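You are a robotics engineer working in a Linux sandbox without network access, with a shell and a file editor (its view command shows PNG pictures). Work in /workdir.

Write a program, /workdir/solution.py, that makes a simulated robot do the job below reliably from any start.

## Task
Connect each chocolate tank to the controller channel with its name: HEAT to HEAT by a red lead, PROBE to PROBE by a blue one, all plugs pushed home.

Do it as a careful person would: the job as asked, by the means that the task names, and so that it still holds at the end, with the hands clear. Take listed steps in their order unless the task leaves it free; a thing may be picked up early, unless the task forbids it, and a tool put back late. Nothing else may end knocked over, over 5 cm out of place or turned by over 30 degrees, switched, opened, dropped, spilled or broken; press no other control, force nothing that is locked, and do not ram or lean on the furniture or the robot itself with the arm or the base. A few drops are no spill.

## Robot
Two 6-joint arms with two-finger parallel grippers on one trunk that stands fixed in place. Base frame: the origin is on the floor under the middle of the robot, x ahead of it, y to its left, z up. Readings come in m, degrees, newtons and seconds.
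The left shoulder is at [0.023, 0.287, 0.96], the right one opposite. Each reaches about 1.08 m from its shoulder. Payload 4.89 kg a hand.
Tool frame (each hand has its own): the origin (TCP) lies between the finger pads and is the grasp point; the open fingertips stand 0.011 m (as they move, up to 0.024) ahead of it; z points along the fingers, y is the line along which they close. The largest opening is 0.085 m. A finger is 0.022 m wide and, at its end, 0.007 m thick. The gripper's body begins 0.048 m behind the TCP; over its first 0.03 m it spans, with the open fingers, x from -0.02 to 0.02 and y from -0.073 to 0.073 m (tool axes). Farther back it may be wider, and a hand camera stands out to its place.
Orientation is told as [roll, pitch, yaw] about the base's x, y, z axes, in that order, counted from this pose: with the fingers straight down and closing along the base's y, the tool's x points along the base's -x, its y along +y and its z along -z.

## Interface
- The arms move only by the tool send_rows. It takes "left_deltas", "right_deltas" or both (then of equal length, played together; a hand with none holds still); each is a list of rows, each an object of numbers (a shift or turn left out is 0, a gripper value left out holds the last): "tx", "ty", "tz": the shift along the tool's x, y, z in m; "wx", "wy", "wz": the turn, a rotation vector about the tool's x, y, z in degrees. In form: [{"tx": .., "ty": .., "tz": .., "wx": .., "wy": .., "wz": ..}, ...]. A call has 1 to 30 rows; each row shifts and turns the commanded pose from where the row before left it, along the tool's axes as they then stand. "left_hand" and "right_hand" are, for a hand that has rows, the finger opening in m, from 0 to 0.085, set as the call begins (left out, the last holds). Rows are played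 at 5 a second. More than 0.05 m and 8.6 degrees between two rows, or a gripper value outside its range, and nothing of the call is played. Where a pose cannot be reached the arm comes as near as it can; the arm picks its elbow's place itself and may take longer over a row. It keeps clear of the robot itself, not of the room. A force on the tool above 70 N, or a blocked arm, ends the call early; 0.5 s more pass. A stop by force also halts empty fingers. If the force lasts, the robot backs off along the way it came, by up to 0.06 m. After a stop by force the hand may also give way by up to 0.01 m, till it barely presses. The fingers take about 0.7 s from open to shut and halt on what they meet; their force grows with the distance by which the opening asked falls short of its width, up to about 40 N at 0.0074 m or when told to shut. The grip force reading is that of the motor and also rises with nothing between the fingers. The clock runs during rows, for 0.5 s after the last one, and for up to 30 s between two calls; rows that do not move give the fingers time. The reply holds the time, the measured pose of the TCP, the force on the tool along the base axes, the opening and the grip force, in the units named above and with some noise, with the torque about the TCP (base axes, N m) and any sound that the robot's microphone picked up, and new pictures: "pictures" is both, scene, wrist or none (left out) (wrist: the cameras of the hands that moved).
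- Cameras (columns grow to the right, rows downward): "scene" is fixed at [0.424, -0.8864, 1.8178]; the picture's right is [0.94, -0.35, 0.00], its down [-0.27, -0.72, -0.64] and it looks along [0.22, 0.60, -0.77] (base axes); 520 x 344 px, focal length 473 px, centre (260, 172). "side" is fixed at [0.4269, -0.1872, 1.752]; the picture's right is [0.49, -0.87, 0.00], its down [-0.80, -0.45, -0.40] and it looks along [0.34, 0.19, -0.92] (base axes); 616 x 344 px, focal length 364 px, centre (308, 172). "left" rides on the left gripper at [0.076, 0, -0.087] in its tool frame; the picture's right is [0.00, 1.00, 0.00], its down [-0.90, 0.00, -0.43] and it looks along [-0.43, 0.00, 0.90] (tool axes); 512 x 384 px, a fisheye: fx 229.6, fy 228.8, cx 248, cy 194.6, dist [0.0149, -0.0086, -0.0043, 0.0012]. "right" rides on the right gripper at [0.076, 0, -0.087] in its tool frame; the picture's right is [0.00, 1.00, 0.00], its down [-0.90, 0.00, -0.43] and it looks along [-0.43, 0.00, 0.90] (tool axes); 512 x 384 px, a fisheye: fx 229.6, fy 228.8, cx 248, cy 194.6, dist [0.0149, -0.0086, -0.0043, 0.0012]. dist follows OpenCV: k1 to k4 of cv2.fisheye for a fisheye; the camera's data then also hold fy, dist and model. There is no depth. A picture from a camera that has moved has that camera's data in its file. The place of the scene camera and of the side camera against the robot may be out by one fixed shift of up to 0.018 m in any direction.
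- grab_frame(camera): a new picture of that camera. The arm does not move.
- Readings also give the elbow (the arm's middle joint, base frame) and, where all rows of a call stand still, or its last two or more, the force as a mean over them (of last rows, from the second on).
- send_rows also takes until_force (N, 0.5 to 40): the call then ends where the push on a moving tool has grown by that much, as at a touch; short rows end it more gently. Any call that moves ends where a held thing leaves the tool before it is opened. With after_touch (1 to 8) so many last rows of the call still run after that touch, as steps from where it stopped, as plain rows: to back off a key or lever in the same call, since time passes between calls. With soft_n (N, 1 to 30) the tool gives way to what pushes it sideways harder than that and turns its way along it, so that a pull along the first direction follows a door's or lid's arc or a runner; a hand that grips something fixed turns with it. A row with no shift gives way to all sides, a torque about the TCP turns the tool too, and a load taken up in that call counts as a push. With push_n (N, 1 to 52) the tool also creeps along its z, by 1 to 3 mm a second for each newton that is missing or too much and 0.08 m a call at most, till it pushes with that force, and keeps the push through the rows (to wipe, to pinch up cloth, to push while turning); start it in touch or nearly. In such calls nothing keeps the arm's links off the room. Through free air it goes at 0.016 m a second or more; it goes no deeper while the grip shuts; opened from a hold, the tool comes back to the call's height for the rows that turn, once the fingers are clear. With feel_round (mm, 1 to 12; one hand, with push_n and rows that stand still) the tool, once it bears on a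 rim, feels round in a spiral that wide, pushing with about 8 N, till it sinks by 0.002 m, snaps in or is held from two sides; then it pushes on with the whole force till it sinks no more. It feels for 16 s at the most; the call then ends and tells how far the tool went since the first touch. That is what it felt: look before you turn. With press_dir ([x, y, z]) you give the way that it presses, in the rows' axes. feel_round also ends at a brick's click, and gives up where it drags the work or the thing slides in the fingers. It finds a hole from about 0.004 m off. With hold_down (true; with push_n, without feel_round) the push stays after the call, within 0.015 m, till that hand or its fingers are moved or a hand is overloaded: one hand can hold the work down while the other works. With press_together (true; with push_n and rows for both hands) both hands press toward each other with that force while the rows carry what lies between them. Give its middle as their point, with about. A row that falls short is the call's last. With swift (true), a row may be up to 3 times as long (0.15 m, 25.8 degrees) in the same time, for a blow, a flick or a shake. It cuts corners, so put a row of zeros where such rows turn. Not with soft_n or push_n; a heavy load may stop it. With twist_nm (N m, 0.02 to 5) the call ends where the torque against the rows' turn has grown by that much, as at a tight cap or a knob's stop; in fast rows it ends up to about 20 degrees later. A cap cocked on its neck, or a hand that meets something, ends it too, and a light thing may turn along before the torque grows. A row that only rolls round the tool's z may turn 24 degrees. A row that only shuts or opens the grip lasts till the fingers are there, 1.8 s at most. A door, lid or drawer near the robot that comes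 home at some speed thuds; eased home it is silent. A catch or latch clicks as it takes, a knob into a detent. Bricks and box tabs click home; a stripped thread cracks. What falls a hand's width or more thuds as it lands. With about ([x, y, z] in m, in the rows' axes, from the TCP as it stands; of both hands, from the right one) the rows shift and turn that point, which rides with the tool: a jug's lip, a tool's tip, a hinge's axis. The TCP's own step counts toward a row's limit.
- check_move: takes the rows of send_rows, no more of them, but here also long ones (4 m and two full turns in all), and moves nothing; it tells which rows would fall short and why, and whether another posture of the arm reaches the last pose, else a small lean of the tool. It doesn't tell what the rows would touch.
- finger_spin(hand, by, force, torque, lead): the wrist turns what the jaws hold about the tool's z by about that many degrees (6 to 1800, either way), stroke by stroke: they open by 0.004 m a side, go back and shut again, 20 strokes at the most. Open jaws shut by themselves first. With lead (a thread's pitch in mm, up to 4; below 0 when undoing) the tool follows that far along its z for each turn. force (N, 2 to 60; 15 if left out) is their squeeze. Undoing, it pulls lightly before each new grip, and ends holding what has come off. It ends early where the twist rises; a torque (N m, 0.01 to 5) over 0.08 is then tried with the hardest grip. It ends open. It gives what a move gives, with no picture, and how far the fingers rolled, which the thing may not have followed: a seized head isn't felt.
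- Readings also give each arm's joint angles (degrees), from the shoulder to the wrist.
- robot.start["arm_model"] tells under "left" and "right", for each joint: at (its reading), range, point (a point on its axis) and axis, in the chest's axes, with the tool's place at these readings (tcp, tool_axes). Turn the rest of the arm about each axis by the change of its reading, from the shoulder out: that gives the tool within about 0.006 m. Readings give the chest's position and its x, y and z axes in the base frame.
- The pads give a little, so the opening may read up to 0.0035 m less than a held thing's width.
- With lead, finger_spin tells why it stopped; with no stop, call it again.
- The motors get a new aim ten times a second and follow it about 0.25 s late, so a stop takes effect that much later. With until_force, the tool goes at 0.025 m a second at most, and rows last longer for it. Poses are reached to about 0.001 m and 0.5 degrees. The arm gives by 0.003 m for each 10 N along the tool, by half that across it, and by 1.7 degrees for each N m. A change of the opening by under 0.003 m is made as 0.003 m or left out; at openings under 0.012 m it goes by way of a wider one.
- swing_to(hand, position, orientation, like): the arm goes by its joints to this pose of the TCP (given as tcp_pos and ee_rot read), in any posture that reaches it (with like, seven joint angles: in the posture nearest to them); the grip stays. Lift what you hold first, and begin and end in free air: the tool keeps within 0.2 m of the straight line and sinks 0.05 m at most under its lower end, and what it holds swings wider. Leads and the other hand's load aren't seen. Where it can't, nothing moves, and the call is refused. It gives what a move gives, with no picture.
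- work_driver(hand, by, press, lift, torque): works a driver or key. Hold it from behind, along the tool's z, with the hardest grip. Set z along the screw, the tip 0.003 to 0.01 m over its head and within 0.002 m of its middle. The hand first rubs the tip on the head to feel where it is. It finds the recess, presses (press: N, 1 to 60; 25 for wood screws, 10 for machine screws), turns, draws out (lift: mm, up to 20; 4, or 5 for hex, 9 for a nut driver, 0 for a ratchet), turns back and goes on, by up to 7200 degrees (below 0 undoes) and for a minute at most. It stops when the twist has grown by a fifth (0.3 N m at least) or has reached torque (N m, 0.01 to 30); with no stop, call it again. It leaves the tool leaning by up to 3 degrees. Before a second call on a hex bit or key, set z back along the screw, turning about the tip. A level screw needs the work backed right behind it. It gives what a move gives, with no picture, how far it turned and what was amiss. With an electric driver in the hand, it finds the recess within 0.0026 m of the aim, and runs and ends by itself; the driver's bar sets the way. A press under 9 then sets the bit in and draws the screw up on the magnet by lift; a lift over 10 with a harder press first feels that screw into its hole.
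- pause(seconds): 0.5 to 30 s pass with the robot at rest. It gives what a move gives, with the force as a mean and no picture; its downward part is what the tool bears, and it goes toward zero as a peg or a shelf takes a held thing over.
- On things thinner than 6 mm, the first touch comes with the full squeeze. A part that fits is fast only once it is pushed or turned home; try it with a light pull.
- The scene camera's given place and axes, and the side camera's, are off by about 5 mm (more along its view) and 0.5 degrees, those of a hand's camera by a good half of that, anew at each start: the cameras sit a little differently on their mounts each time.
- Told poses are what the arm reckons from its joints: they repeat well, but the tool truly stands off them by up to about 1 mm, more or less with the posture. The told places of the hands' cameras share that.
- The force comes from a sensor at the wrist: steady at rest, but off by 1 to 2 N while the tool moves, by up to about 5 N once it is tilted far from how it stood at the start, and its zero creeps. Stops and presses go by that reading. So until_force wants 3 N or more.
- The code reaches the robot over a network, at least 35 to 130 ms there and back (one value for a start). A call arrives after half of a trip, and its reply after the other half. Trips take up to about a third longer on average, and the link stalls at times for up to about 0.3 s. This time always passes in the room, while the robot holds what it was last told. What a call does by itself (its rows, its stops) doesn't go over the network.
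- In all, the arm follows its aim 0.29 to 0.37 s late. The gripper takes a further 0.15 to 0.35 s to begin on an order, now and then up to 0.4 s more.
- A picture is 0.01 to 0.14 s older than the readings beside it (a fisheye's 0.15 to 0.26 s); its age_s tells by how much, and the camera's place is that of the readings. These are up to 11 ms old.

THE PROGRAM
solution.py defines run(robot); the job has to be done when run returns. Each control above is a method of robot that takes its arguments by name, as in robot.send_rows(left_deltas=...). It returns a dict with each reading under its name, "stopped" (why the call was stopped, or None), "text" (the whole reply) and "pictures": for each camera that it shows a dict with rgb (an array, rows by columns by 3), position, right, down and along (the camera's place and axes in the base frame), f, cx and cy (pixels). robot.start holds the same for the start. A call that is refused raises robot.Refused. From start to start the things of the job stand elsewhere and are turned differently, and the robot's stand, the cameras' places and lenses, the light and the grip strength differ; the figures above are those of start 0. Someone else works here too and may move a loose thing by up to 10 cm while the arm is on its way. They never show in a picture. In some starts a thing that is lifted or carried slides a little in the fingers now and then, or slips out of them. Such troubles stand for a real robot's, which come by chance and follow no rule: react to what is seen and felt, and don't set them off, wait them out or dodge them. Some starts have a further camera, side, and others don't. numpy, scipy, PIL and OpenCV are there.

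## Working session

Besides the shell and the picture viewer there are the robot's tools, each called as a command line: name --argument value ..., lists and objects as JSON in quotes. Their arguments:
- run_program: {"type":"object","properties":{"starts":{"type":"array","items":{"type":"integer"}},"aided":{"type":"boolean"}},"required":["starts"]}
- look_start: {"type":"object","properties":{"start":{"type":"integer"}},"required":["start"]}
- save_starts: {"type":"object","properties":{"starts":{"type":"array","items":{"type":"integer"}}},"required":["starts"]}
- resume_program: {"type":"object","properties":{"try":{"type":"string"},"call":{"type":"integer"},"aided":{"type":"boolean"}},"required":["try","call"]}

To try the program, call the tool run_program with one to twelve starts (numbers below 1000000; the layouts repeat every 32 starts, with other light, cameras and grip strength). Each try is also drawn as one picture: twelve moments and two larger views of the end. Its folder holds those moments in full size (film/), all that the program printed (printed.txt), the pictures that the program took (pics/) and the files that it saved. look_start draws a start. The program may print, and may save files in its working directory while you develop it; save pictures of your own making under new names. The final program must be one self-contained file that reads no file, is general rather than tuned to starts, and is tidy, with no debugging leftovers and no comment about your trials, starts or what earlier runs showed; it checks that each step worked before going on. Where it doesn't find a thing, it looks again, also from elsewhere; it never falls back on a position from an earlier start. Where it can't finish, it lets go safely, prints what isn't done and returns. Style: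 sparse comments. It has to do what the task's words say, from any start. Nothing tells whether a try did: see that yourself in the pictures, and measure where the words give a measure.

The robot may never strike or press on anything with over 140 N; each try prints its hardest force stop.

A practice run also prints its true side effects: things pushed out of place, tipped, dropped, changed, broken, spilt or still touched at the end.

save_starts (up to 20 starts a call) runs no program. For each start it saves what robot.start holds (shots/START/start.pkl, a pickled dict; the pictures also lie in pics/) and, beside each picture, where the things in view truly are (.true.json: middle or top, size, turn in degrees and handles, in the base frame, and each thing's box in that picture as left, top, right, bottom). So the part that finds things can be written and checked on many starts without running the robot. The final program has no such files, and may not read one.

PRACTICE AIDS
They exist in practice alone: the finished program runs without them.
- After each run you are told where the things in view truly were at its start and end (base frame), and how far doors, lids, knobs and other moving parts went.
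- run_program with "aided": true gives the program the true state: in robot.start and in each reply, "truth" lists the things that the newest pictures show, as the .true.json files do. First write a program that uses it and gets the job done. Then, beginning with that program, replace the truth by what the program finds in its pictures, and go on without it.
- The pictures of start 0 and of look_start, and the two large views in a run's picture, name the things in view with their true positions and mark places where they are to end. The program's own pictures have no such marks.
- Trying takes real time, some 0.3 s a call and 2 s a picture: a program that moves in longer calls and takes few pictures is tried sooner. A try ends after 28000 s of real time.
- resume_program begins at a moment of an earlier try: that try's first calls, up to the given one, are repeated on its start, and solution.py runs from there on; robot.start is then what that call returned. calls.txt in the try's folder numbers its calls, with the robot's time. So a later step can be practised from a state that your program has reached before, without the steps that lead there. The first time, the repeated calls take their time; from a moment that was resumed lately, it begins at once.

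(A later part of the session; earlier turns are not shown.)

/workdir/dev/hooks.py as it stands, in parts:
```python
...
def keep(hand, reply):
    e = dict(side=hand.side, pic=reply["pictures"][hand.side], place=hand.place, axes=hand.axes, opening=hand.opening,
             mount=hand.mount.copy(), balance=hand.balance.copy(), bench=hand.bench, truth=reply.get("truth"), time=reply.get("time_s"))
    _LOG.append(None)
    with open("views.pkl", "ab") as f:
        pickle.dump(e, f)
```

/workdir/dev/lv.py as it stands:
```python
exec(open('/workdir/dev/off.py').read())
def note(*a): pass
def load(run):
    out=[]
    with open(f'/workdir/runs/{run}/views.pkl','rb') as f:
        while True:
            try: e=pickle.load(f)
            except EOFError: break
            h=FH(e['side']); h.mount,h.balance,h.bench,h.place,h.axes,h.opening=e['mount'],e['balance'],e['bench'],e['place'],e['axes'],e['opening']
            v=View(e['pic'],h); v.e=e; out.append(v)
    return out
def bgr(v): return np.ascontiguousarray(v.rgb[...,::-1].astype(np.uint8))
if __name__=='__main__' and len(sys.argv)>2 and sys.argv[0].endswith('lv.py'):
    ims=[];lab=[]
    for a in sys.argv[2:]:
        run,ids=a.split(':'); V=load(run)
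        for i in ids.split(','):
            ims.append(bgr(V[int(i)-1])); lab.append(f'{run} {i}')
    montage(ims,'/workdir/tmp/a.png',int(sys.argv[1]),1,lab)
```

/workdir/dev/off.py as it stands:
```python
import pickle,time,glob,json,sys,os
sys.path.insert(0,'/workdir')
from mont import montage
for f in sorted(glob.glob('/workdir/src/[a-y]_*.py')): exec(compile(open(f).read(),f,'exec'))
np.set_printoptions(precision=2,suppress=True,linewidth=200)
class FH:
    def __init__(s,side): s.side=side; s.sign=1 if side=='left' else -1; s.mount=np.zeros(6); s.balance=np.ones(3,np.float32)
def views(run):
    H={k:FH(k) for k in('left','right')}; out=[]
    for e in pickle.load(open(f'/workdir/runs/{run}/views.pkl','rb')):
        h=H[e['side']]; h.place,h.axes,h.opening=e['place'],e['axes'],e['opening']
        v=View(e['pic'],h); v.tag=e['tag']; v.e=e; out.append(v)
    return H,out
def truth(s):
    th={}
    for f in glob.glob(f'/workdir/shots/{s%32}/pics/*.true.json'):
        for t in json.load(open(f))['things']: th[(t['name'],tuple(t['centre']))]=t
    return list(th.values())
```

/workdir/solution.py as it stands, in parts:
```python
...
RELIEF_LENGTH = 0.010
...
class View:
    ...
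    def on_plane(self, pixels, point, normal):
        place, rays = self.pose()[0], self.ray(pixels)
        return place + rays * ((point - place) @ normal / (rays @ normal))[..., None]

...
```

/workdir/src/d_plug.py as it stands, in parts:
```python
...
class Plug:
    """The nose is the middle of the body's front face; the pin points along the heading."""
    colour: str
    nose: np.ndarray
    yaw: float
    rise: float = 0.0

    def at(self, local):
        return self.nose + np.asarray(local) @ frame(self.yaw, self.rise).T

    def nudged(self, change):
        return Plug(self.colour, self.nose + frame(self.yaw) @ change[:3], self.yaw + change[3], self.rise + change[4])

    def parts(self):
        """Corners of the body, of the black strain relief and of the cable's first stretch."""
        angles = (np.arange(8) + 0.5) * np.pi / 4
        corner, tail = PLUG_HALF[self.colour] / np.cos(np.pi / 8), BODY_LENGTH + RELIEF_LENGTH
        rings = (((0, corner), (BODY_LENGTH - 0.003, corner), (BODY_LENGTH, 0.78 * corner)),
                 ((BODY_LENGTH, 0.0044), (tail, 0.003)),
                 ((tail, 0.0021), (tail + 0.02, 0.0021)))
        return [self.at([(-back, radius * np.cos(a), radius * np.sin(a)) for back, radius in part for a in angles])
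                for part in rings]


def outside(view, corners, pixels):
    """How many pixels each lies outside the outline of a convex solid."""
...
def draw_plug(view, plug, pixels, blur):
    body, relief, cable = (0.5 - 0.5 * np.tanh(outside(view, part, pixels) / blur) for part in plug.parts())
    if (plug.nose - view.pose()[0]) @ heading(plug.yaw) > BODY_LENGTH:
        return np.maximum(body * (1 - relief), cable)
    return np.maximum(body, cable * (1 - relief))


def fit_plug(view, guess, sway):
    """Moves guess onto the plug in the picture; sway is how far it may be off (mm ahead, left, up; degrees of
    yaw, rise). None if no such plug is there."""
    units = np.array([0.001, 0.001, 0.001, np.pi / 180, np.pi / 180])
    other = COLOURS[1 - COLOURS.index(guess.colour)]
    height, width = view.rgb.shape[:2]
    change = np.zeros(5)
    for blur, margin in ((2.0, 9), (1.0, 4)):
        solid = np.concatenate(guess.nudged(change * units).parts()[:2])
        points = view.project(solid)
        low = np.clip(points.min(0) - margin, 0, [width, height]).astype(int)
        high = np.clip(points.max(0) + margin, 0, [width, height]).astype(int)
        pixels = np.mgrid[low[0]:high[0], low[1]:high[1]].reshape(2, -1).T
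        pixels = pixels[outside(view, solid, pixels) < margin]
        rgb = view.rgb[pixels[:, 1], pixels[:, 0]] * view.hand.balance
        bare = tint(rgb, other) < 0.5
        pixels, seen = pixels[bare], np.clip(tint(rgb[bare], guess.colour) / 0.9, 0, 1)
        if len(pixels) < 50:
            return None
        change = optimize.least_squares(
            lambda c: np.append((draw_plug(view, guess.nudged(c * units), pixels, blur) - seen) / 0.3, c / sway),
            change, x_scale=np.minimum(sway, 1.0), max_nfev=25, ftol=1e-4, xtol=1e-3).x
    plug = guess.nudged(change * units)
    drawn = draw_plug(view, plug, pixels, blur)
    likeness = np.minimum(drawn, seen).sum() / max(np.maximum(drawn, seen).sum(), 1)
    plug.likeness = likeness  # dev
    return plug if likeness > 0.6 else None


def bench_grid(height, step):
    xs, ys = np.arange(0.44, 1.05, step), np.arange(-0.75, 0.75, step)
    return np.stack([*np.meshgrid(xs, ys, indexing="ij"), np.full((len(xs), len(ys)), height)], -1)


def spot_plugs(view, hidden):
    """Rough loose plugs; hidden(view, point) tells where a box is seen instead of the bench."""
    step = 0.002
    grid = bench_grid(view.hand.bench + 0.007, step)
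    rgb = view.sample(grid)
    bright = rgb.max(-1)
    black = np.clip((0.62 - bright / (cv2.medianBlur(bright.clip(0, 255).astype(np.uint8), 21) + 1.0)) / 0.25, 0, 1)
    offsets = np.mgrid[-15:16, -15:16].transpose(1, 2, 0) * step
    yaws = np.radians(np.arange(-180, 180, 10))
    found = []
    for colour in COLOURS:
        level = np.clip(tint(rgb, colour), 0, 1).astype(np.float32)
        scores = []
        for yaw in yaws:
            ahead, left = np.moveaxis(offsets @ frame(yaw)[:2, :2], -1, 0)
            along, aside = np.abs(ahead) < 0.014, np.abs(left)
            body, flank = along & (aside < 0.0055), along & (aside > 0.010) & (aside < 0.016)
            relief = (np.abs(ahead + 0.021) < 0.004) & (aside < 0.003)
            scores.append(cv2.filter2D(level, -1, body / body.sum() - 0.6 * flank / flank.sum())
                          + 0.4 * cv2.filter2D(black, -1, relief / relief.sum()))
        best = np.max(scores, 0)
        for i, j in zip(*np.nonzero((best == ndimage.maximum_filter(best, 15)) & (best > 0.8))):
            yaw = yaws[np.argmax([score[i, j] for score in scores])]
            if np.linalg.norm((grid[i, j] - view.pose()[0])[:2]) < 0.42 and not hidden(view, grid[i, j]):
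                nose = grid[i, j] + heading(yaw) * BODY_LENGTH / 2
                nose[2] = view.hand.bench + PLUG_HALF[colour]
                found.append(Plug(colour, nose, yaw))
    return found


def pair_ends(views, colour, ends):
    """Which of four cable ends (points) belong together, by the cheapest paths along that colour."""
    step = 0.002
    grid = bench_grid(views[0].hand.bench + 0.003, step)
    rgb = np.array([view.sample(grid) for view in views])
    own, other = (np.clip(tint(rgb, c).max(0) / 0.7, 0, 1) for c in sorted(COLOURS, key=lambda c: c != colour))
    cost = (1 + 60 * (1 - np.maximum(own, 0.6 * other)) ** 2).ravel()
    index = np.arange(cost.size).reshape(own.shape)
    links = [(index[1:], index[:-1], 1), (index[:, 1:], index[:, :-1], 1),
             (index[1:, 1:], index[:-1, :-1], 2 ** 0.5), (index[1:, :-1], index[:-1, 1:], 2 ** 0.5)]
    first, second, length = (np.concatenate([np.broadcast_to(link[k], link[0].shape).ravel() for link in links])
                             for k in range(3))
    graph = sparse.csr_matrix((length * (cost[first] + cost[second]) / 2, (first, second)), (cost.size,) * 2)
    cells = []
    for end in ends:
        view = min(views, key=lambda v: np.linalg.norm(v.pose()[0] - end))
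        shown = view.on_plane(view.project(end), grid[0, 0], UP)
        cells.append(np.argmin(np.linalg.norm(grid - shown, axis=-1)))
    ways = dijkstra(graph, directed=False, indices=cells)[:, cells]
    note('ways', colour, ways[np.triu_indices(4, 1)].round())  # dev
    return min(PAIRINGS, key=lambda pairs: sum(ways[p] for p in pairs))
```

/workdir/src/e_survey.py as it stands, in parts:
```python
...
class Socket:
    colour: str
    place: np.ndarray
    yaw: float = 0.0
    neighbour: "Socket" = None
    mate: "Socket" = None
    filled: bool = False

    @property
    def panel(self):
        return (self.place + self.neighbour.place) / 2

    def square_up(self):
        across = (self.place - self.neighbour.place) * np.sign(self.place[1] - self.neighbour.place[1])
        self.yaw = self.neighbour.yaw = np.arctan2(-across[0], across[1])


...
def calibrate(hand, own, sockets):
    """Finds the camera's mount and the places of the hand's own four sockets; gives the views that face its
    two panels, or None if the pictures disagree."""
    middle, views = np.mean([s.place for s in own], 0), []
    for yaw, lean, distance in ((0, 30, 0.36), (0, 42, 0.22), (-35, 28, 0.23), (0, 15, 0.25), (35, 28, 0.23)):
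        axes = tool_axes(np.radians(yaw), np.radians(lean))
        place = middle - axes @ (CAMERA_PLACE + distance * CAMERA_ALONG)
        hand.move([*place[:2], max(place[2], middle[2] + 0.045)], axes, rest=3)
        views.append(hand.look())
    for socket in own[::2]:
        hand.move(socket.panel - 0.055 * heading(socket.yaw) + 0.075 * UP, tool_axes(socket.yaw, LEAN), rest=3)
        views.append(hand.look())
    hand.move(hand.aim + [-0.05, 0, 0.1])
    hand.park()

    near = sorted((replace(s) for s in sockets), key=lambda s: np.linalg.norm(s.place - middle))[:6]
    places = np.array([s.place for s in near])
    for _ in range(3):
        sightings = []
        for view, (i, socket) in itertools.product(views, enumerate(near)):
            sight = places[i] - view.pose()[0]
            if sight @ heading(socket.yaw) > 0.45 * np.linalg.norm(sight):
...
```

View /workdir/tmp/a.png

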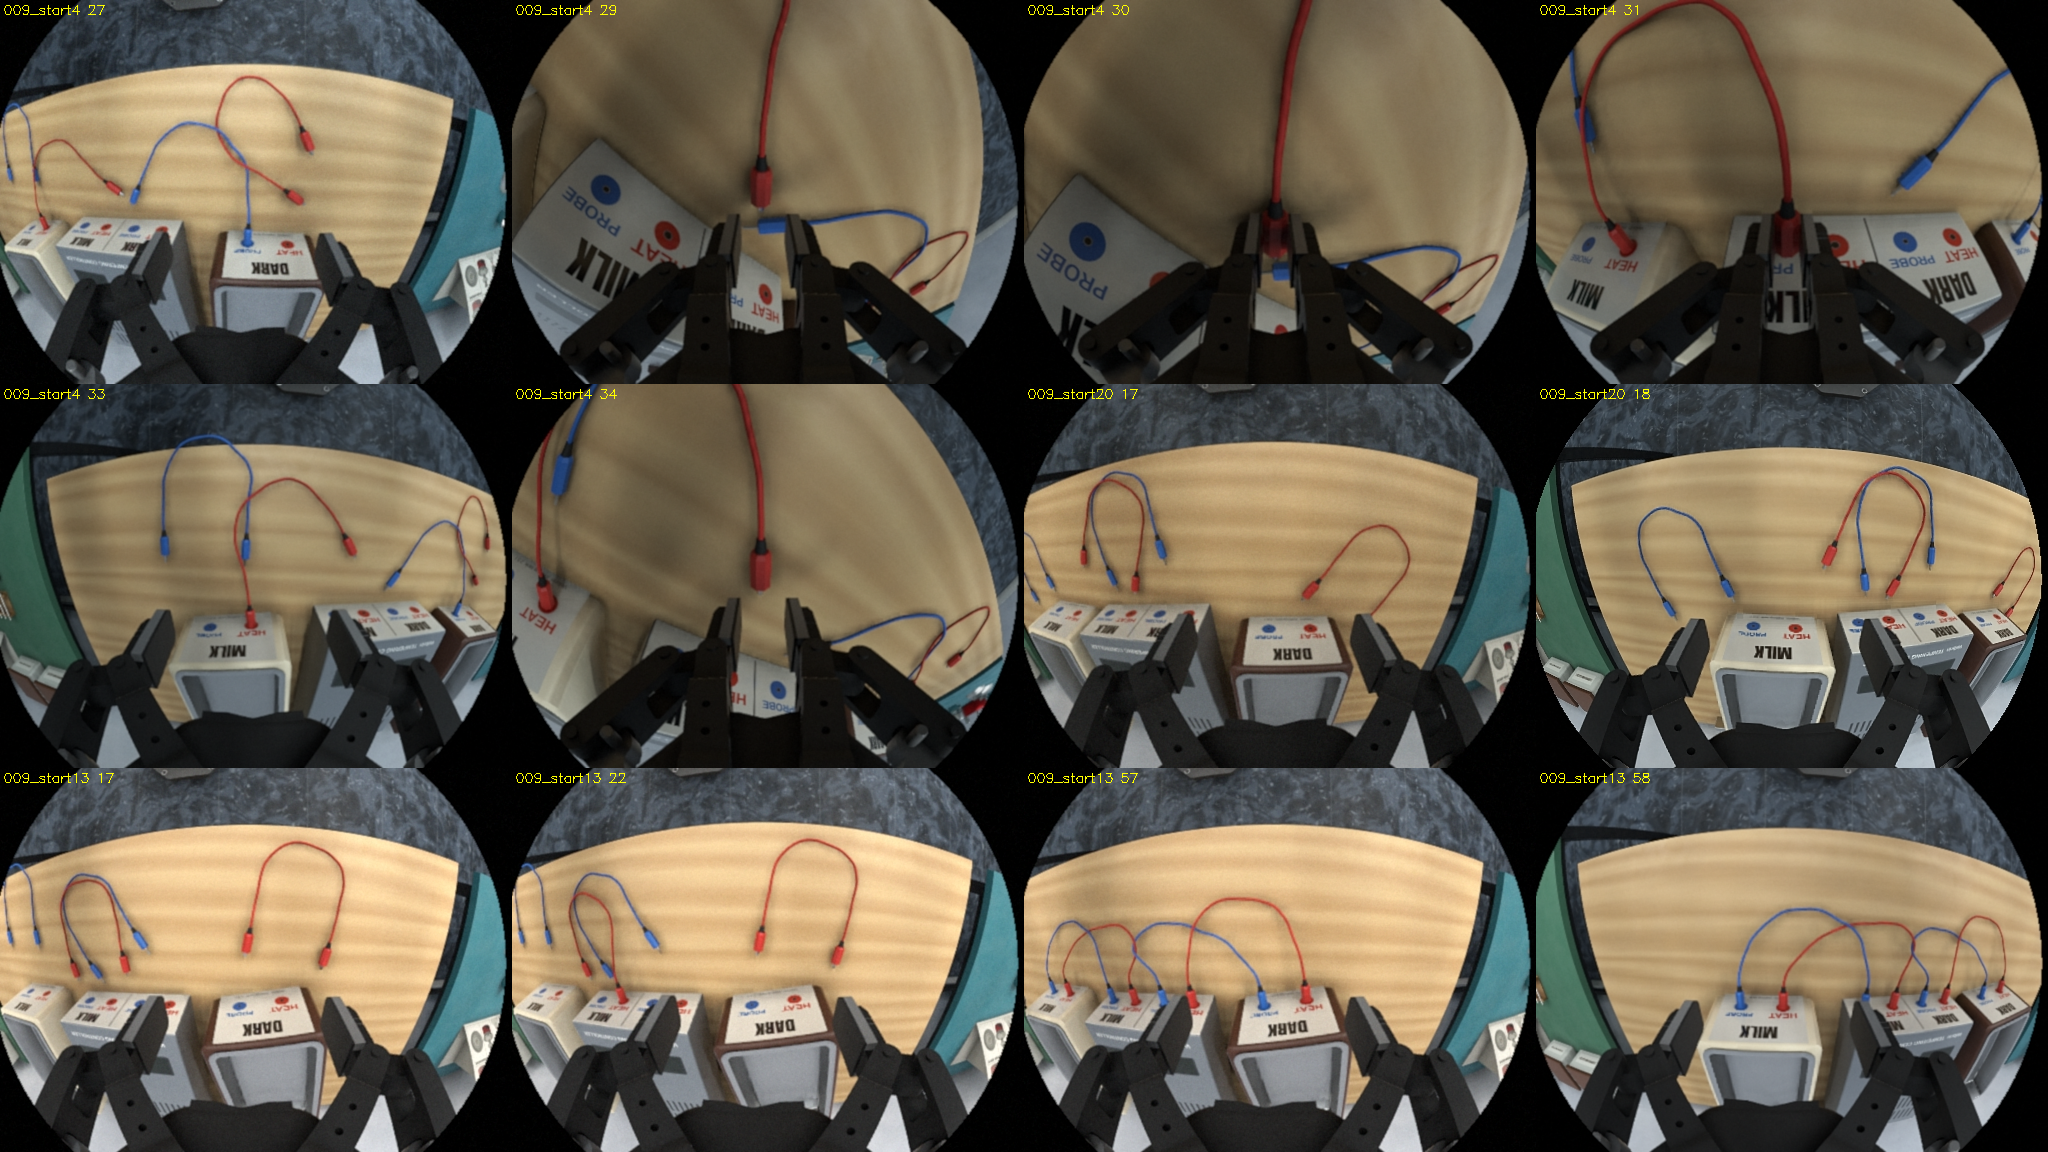

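```bash
cd /workdir && cp -r src src_v1 && cat > src/a_base.py <<'EOF'
"""Connect each chocolate tank to its controller channel: HEAT by a red lead, PROBE by a blue one."""
import itertools
from dataclasses import dataclass, replace

import cv2
import numpy as np
from scipy import ndimage, optimize, sparse
from scipy.sparse.csgraph import dijkstra
from scipy.spatial.transform import Rotation

UP = np.array([0.0, 0.0, 1.0])
COLOURS = ("red", "blue")
OTHER = {"red": "blue", "blue": "red"}
PAIRINGS = (((0, 1), (2, 3)), ((0, 2), (1, 3)), ((0, 3), (1, 2)))

# The robot; points on the gripper are in the tool's frame.
CAMERA_PLACE = np.array([0.076, 0.0, -0.087])
CAMERA_ALONG = np.array([-0.43, 0.0, 0.90])
GRIPPER = np.array([(a * x, b * y, z) for a in (1, -1) for b in (1, -1) for x, y, z in (
    (0.011, 0.021, 0.024), (0.019, 0.04, -0.03), (0.02, 0.068, -0.06), (0.02, 0.068, -0.085), (0.04, 0.04, -0.1))]
    + [(0.1, y, z) for y in (0.025, -0.025) for z in (-0.07, -0.11)])
FINGERTIP = 0.0235
WIDE = 0.085
SHOULDER = np.array([0.06, 0.42])
WRIST_BACK = 0.242

# The equipment.
BENCH_GUESS = 0.74
BOX_HEIGHT = 0.128
PANEL_HALF_WIDTH = 0.092
SOCKET_RISE = 0.0355
DISC_RADIUS = 0.0115
PLUG_HALF = {"red": 0.0075, "blue": 0.0065}
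PIN_LENGTH = {"red": 0.0095, "blue": 0.014}
BODY_LENGTH = 0.031
PLUG_LENGTH = 0.041
CABLE_WIDTH = 0.004

# The handling.
LEAN = np.radians(15)
TOUCH_HEIGHT = 0.0251
GRIP_BACK = 0.0165
FINGER_GAP = 0.005
HOVER = 0.06
CARRY = 0.03
SEAT_FORCE = 22
SEARCH_MM = ((0, 0), (0, -1.8), (0, 1.8), (1.7, 0), (-1.7, 0), (0, -3.6), (0, 3.6))

# How far a plug may be off its guessed pose: mm ahead, left and up, degrees of yaw and rise.
LYING = np.array([10, 10, 0.2, 20, 0.5])
GRIPPED = np.array([8, 3, 0.05, 2, 0.3])
SEATED = np.array([6, 2, 0.05, 1, 0.2])


def heading(yaw, rise=0.0):
    return np.array([np.cos(yaw) * np.cos(rise), np.sin(yaw) * np.cos(rise), np.sin(rise)])


def frame(yaw, rise=0.0):
    """Columns: ahead, left, up."""
    ahead, left = heading(yaw, rise), heading(yaw + np.pi / 2)
    return np.column_stack([ahead, left, np.cross(ahead, left)])


def tool_axes(yaw, lean=LEAN):
    """Fingers down, their tips swung ahead by lean, closing across the heading yaw."""
    return frame(yaw, lean) @ np.diag([-1.0, 1.0, -1.0])


def at_height(point, height):
    return np.array([point[0], point[1], height])


def tint(rgb, colour):
    """The share of that colour's plastic or print in a pixel; at most about 0 on wood or white."""
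    red, green, blue = np.moveaxis(rgb / (rgb.sum(-1, keepdims=True) + 18), -1, 0)
    if colour == "red":
        return (red - green + 0.53 * (blue - green)) / 0.37
    return (blue - green) / 0.245


def greyness(rgb):
    """About 1 on the white labels, 0 on coloured or black things."""
    high, low = rgb.max(-1), rgb.min(-1)
    return np.clip((0.30 - (high - low) / (high + 1)) / 0.12, 0, 1) * np.clip((low - 45) / 20, 0, 1)


class View:
    """A picture of a hand's fisheye camera, placed with that hand's mount correction."""

    def __init__(self, picture, hand):
        self.hand = hand
        self.rgb = np.asarray(picture["rgb"], np.float32)
        self.told_place = np.array(picture["position"], float)
        self.told_axes = np.array([picture["right"], picture["down"], picture["along"]], float)
        self.focal = np.array([picture["f"], picture.get("fy", picture["f"])], float)
        self.centre = np.array([picture["cx"], picture["cy"]], float)
        self.dist = np.array(picture.get("dist", np.zeros(4)), float)

    def pose(self, mount=None):
        mount = self.hand.mount if mount is None else mount
        return self.told_place + mount[:3] @ self.told_axes, cv2.Rodrigues(mount[3:])[0] @ self.told_axes

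    @property
    def place(self):
        return self.pose()[0]

    def stretch(self, angle):
        square = angle * angle
        k1, k2, k3, k4 = self.dist
        return 1 + square * (k1 + square * (k2 + square * (k3 + square * k4)))

    def project(self, points, mount=None):
        place, axes = self.pose(mount)
        local = (np.asarray(points) - place) @ axes.T
        across = np.hypot(local[..., 0], local[..., 1]) + 1e-12
        angle = np.arctan2(across, local[..., 2])
        return self.centre + self.focal * local[..., :2] * (angle * self.stretch(angle) / across)[..., None]

    def lowered(self, point, height):
        """Where the line of sight through point is at that height."""
        sight = point - self.place
        return self.place + sight * (height - self.place[2]) / sight[2]

    def sample(self, points):
        pixels = self.project(points).astype(np.float32)
        grid = pixels.reshape(-1, pixels.shape[-2], 2)
        return cv2.remap(self.rgb, grid, None, cv2.INTER_LINEAR).reshape(*pixels.shape[:-1], 3) * self.hand.balance
EOF
cat > src/b_hand.py <<'EOF'


class Hand:
    """One arm. aim is its commanded pose, place the measured one, bench the bench's height by its own camera."""

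    def __init__(self, robot, side):
        self.robot, self.side = robot, side
        self.sign = 1 if side == "left" else -1
        self.mount = np.zeros(6)
        self.balance = np.ones(3, np.float32)
        self.bench = BENCH_GUESS
        self.read(robot.start)
        self.resync()

    def read(self, reply):
        self.place = np.array(reply[self.side + "_tcp_pos"], float)
        turn = Rotation.from_euler("xyz", reply[self.side + "_ee_rot"], degrees=True)
        self.axes = turn.as_matrix() @ tool_axes(0, 0)
        self.opening = reply[self.side + "_gripper_width"]
        self.text = reply["text"]
        self.force = np.array(reply.get(self.side + "_mean force", reply[self.side + "_force"]), float)  # dev

    def resync(self):
        self.aim, self.aim_axes = self.place.copy(), self.axes.copy()

    def rows(self, waypoints, step):
        rows, place, axes = [], self.aim, self.aim_axes
        for next_place, next_axes in waypoints:
            shift, turn = next_place - place, Rotation.from_matrix(axes.T @ next_axes).as_rotvec()
            count = int(max(1, np.ceil(np.linalg.norm(shift) / step), np.ceil(np.linalg.norm(turn) / 0.13)))
            for i in range(count):
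                now = axes @ Rotation.from_rotvec(turn * i / count).as_matrix()
                values = np.concatenate([shift @ now, np.degrees(turn)]) / count
                rows.append(dict(zip(("tx", "ty", "tz", "wx", "wy", "wz"), values.tolist())))
            place, axes = next_place, next_axes
        return rows

    def follow(self, waypoints, step=0.045, rest=0, opening=None, **options):
        """Goes through the poses; False if it was stopped on the way."""
        rows = self.rows(waypoints, step) + [{}] * rest
        if opening is not None:
            options[self.side + "_hand"] = float(opening)
        for first in range(0, len(rows), 30):
            reply = self.robot.send_rows(**{self.side + "_deltas": rows[first:first + 30]}, **options)
            self.read(reply)
            if reply["stopped"]:
                if "as was asked" not in reply["stopped"]:  # dev
                    note("STOPPED", reply["stopped"], self.place)  # dev
                self.resync()
                return False
        self.aim, self.aim_axes = waypoints[-1]
        if np.linalg.norm(self.place - self.aim) > 0.008:  # dev
            note("SHORT", self.side, self.aim, self.place, reply["text"][:200])  # dev
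        return True

    def move(self, place, axes=None, **options):
        return self.follow([(np.array(place, float), self.aim_axes if axes is None else axes)], **options)

    def settle(self, place, axes, **options):
        """A move through free air that is corrected by the measured pose; False if it doesn't get there."""
        for _ in range(3):
            if not self.move(place, axes, rest=3, **options):
                return False
            error = np.linalg.norm(self.place - place)
            if error < 0.0012 and Rotation.from_matrix(self.axes.T @ axes).magnitude() < 0.015:
                break
            note("resettle", (self.place - place) * 1000, np.degrees(Rotation.from_matrix(self.axes.T @ axes).magnitude()))  # dev
            self.resync()
        return error < 0.003

    def jaws(self, opening):
        self.move(self.aim, rest=3, opening=opening)

    def rise(self):
        """Takes the gripper up above the boxes."""
        clear = self.bench + BOX_HEIGHT + 0.035
        if self.aim[2] < clear:
            self.move(at_height(self.aim - 0.025 * heading(0), clear), step=0.025)

    def park(self):
        self.rise()
        self.move([0.62, self.sign * 0.42 - 0.03, 1.03], tool_axes(0, 0), opening=WIDE)

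    def look(self):
        reply = self.robot.grab_frame(camera=self.side)
        keep(self, reply)  # dev
        return View(reply["pictures"][self.side], self)
EOF
python3 - <<'EOF'
s=open('/workdir/src/d_plug.py').read()
s=s.replace('''        corner, tail = PLUG_HALF[self.colour] / np.cos(np.pi / 8), BODY_LENGTH + RELIEF_LENGTH
''','''        corner = PLUG_HALF[self.colour] / np.cos(np.pi / 8)
''').replace("(tail, 0.003)","(PLUG_LENGTH, 0.003)").replace("((tail, 0.0021), (tail + 0.02, 0.0021))","((PLUG_LENGTH, 0.0021), (PLUG_LENGTH + 0.02, 0.0021))")
s=s.replace('''    rise: float = 0.0

    def at(self, local):
        return self.nose + np.asarray(local) @ frame(self.yaw, self.rise).T

    def nudged(self, change):
        return Plug(self.colour, self.nose + frame(self.yaw) @ change[:3], self.yaw + change[3], self.rise + change[4])
''','''    rise: float = 0.0
    likeness: float = 0.0
    covered: float = 0.0

    def back(self, distance):
        return self.nose - distance * heading(self.yaw, self.rise)

    def nudged(self, change):
        yaw, rise = np.radians(change[3:]) + [self.yaw, self.rise]
        return Plug(self.colour, self.nose + frame(self.yaw) @ change[:3] / 1000, yaw, rise)
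''')
s=s.replace('''        return [self.at([(-back, radius * np.cos(a), radius * np.sin(a)) for back, radius in part for a in angles])
                for part in rings]''','''        parts = ([(-back, r * np.cos(a), r * np.sin(a)) for back, r in part for a in angles] for part in rings)
        return [self.nose + np.array(part) @ frame(self.yaw, self.rise).T for part in parts]''')
s=s.replace("view.pose()[0]","view.place")
a=s.index("def fit_plug"); b=s.index("def bench_grid")
s=s[:a]+'''def fit_plug(view, guess, sway, tail_only=False):
    """Moves guess onto the plug in the picture; None if no such plug is there. Cables of the other colour may
    lie over it: covered is the share of its body that they hide."""
    size = view.rgb.shape[1::-1]
    change = np.zeros(5)
    for blur, margin in ((2.0, 9), (1.0, 4)):
        body, relief, _ = guess.nudged(change).parts()
        solid = np.concatenate([body[8:] if tail_only else body, relief])
        points = view.project(solid)
        low, high = (np.clip(end, 0, size).astype(int) for end in (points.min(0) - margin, points.max(0) + margin))
        pixels = np.mgrid[low[0]:high[0], low[1]:high[1]].reshape(2, -1).T
        pixels = pixels[outside(view, solid, pixels) < margin]
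        if len(pixels) < 50:
            return None
        rgb = view.rgb[pixels[:, 1], pixels[:, 0]] * view.hand.balance
        seen, other = (np.clip(tint(rgb, colour) / 0.95, 0, 1) for colour in (guess.colour, OTHER[guess.colour]))

        def misfit(trial, pixels=pixels, blur=blur, seen=seen, other=other):
            drawn = draw_plug(view, guess.nudged(trial), pixels, blur)
            return np.append((drawn * (1 - other) - seen) / 0.3, trial / sway)

        change = optimize.least_squares(misfit, change, x_scale=np.minimum(sway, 1), max_nfev=25, ftol=1e-4).x
    plug = guess.nudged(change)
    whole = draw_plug(view, plug, pixels, blur)
    drawn = whole * (1 - other)
    plug.likeness = np.minimum(drawn, seen).sum() / max(np.maximum(drawn, seen).sum(), 1)
    plug.covered = np.mean((other > 0.5) * (whole > 0.8)) / max(np.mean(whole > 0.8), 0.01)
    return plug if plug.likeness > 0.55 and plug.covered < 0.65 else None


'''+s[b:]
s=s.replace('''        level = np.clip(tint(rgb, colour), 0, 1).astype(np.float32)
''','''        level, other = (np.clip(tint(rgb, c), 0, 1).astype(np.float32) for c in (colour, OTHER[colour]))
        inside = np.minimum(level + 0.6 * other, 1)
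''')
s=s.replace('''            scores.append(cv2.filter2D(level, -1, body / body.sum() - 0.6 * flank / flank.sum())
                          + 0.4 * cv2.filter2D(black, -1, relief / relief.sum()))
        best = np.max(scores, 0)
''','''            scores.append(sum(weight * cv2.filter2D(layer, -1, mask / mask.sum())
                              for weight, layer, mask in ((1, inside, body), (-0.6, level, flank), (0.4, black, relief))))
        best = np.max(scores, 0) * (cv2.blur(level, (9, 9)) > 0.2)
''')
s=s.replace("(best > 0.8)","(best > 0.7)")
s=s.replace("for c in sorted(COLOURS, key=lambda c: c != colour))","for c in (colour, OTHER[colour]))")
s=s.replace("shown = view.on_plane(view.project(end), grid[0, 0], UP)\n        cells.append(np.argmin(np.linalg.norm(grid - shown, axis=-1)))","cells.append(np.argmin(np.linalg.norm(grid - view.lowered(end, grid[0, 0, 2]), axis=-1)))")
s+='''

def strays(view, plug, point, yaw, lowest):
    """A map in millimetres (ahead, left; point in its middle) of where cables may be in the way of fingers
    that come down to the height lowest."""
    ahead, left = np.mgrid[-50:51, -50:51] / 1000
    heights = np.arange(lowest, SOCKET_RISE + 0.009, 0.003)
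    points = np.array([at_height(point, view.hand.bench + height)
                       + np.stack([ahead - height * np.tan(LEAN), left, 0 * left], -1) @ frame(yaw).T
                       for height in heights])
    rgb, pixels = view.sample(points), view.project(points)
    itself = np.min([outside(view, part, pixels) for part in plug.parts()], 0) < 2
    return ((tint(rgb, OTHER[plug.colour]) > 0.45) | (tint(rgb, plug.colour) > 0.45) & ~itself).any(0)


def crowding(stray_map):
    """The share of the open fingers' way that is taken up."""
    return stray_map[38:63, 29:72].mean()


def trace_cable(view, plug):
    """Points and headings along the plug's cable, from the plug outwards."""
    point, yaw, path = at_height(plug.back(PLUG_LENGTH), view.hand.bench + CABLE_WIDTH), plug.yaw, []
    turns = np.radians(np.arange(-20, 21, 2))
    for _ in range(18):
        rays = np.array([point - np.outer(np.arange(0.004, 0.02, 0.002), heading(yaw + turn)) for turn in turns])
        scores = np.clip(tint(view.sample(rays), plug.colour), 0, 1).mean(1) - 0.3 * np.abs(turns)
        if scores.max() < 0.25:
            break
        yaw += turns[np.argmax(scores)]
        point = point - 0.006 * heading(yaw)
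        path.append((point, yaw))
    return path
'''
open('/workdir/src/d_plug.py','w').write(s)
s=open('/workdir/src/e_survey.py').read()
s=s.replace("view.pose()[0]","view.place").replace("tool_axes(socket.yaw, LEAN)","tool_axes(socket.yaw)")
s=s.replace("    filled: bool = False\n","    filled: bool = False\n    failures: int = 0\n")
s=s.replace('''    def square_up(self):''','''    def plug(self, bench):
        """The plug as it sits when it is home."""
        return Plug(self.colour, at_height(self.place, bench + SOCKET_RISE), self.yaw)

    def facing(self):
        """A pose of the tool from which the camera sees the whole panel between the open fingers."""
        return self.panel - 0.055 * heading(self.yaw) + 0.075 * UP, tool_axes(self.yaw)

    def square_up(self):''')
s=s.replace("hand.move(socket.panel - 0.055 * heading(socket.yaw) + 0.075 * UP, tool_axes(socket.yaw), rest=3)","hand.move(*socket.facing(), step=0.035, rest=3)")
s=s.replace("    hand.move(hand.aim + [-0.05, 0, 0.1])\n","")
s=s.replace("hand.move([*place[:2], max(place[2], middle[2] + 0.045)], axes, rest=3)","hand.move(at_height(place, max(place[2], middle[2] + 0.045)), axes, step=0.035, rest=3)")
open('/workdir/src/e_survey.py','w').write(s)
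EOF
cat > dev/t7.py <<'EOF'
exec(open('/workdir/dev/lv.py').read())
# detection on the overviews of a run, against the truth
def tplugs(v): return [t for t in v.e['truth'] if 'plug' in t['name']]
runs=sys.argv[1:]
E=[];FP=[]
for run in runs:
    V=load(run)
    for k,v in enumerate(V):
        if k<16 or v.place[2]<1.0: continue
        T=tplugs(v)
        import re
        txt=open(f'runs/{run}/log.txt').read()
        P=np.array([[float(x) for x in m] for m in re.findall(r'\[\s*(8\d\d\.\d*|9\d\d\.\d*)\s+(-?[\d.]+)\s+(77\d\.\d*)\s*\]',txt)])[:8]/1000
        def hidden(v,p):
            k=np.argmin(np.abs(P[:,1]-p[1])); return p[0]>P[k,0]-0.012 and abs(p[1]-P[k,1])<0.08
        F=[p for p in (fit_plug(v,g,LYING) for g in spot_plugs(v,hidden)) if p]
        for t in T:
            c=np.array(t['centre']); off=np.linalg.norm((c-v.place)[:2])
            if c[2]>0.76: continue
            m=[p for p in F if p.colour==t['name'].split()[0] and np.linalg.norm(p.back(0.0145)-c)<0.008 and abs((np.degrees(p.yaw)-t['yaw']-90+180)%360-180)<15]
            for p in m: F.remove(p)
            if m: E.append((off,m[0].likeness,m[0].covered))
            elif off<0.3: print('MISS',run,k+1,t['name'],c,'off %.2f'%off)
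        for p in F: print('FALSE',run,k+1,p.colour,p.nose,'%.2f %.2f'%(p.likeness,p.covered))
E=np.array(E); m=E[:,0]<0.3
print(len(E),np.percentile(E[m,1],[0,1,5,50]),np.percentile(E[m,2],[50,95,99,100]))
EOF
(python3 dev/t7.py 009_start1 009_start2 009_start3 009_start4 > tmp/a.txt & python3 dev/t7.py 009_start8 009_start13 009_start17 009_start20 > tmp/b.txt; wait); cat tmp/a.txt tmp/b.txt | head -80
```

```text
MISS 009_start1 61 blue plug [ 0.74 -0.1   0.75] off 0.27
FALSE 009_start1 61 blue [ 0.73 -0.11  0.75] 0.60 0.28
MISS 009_start1 63 blue plug [ 0.74 -0.1   0.75] off 0.29
FALSE 009_start1 63 blue [ 0.73 -0.11  0.75] 0.57 0.29
FALSE 009_start1 64 red [ 0.75 -0.09  0.75] 0.56 0.39
FALSE 009_start1 65 blue [ 0.73 -0.1   0.75] 0.57 0.25
FALSE 009_start1 66 red [ 0.75 -0.08  0.75] 0.57 0.43
241 [0.58 0.66 0.73 0.82] [0.   0.38 0.43 0.57]
FALSE 009_start20 32 red [ 0.74 -0.18  0.75] 0.67 0.00
186 [0.72 0.72 0.76 0.82] [0.   0.   0.13 0.34]
```

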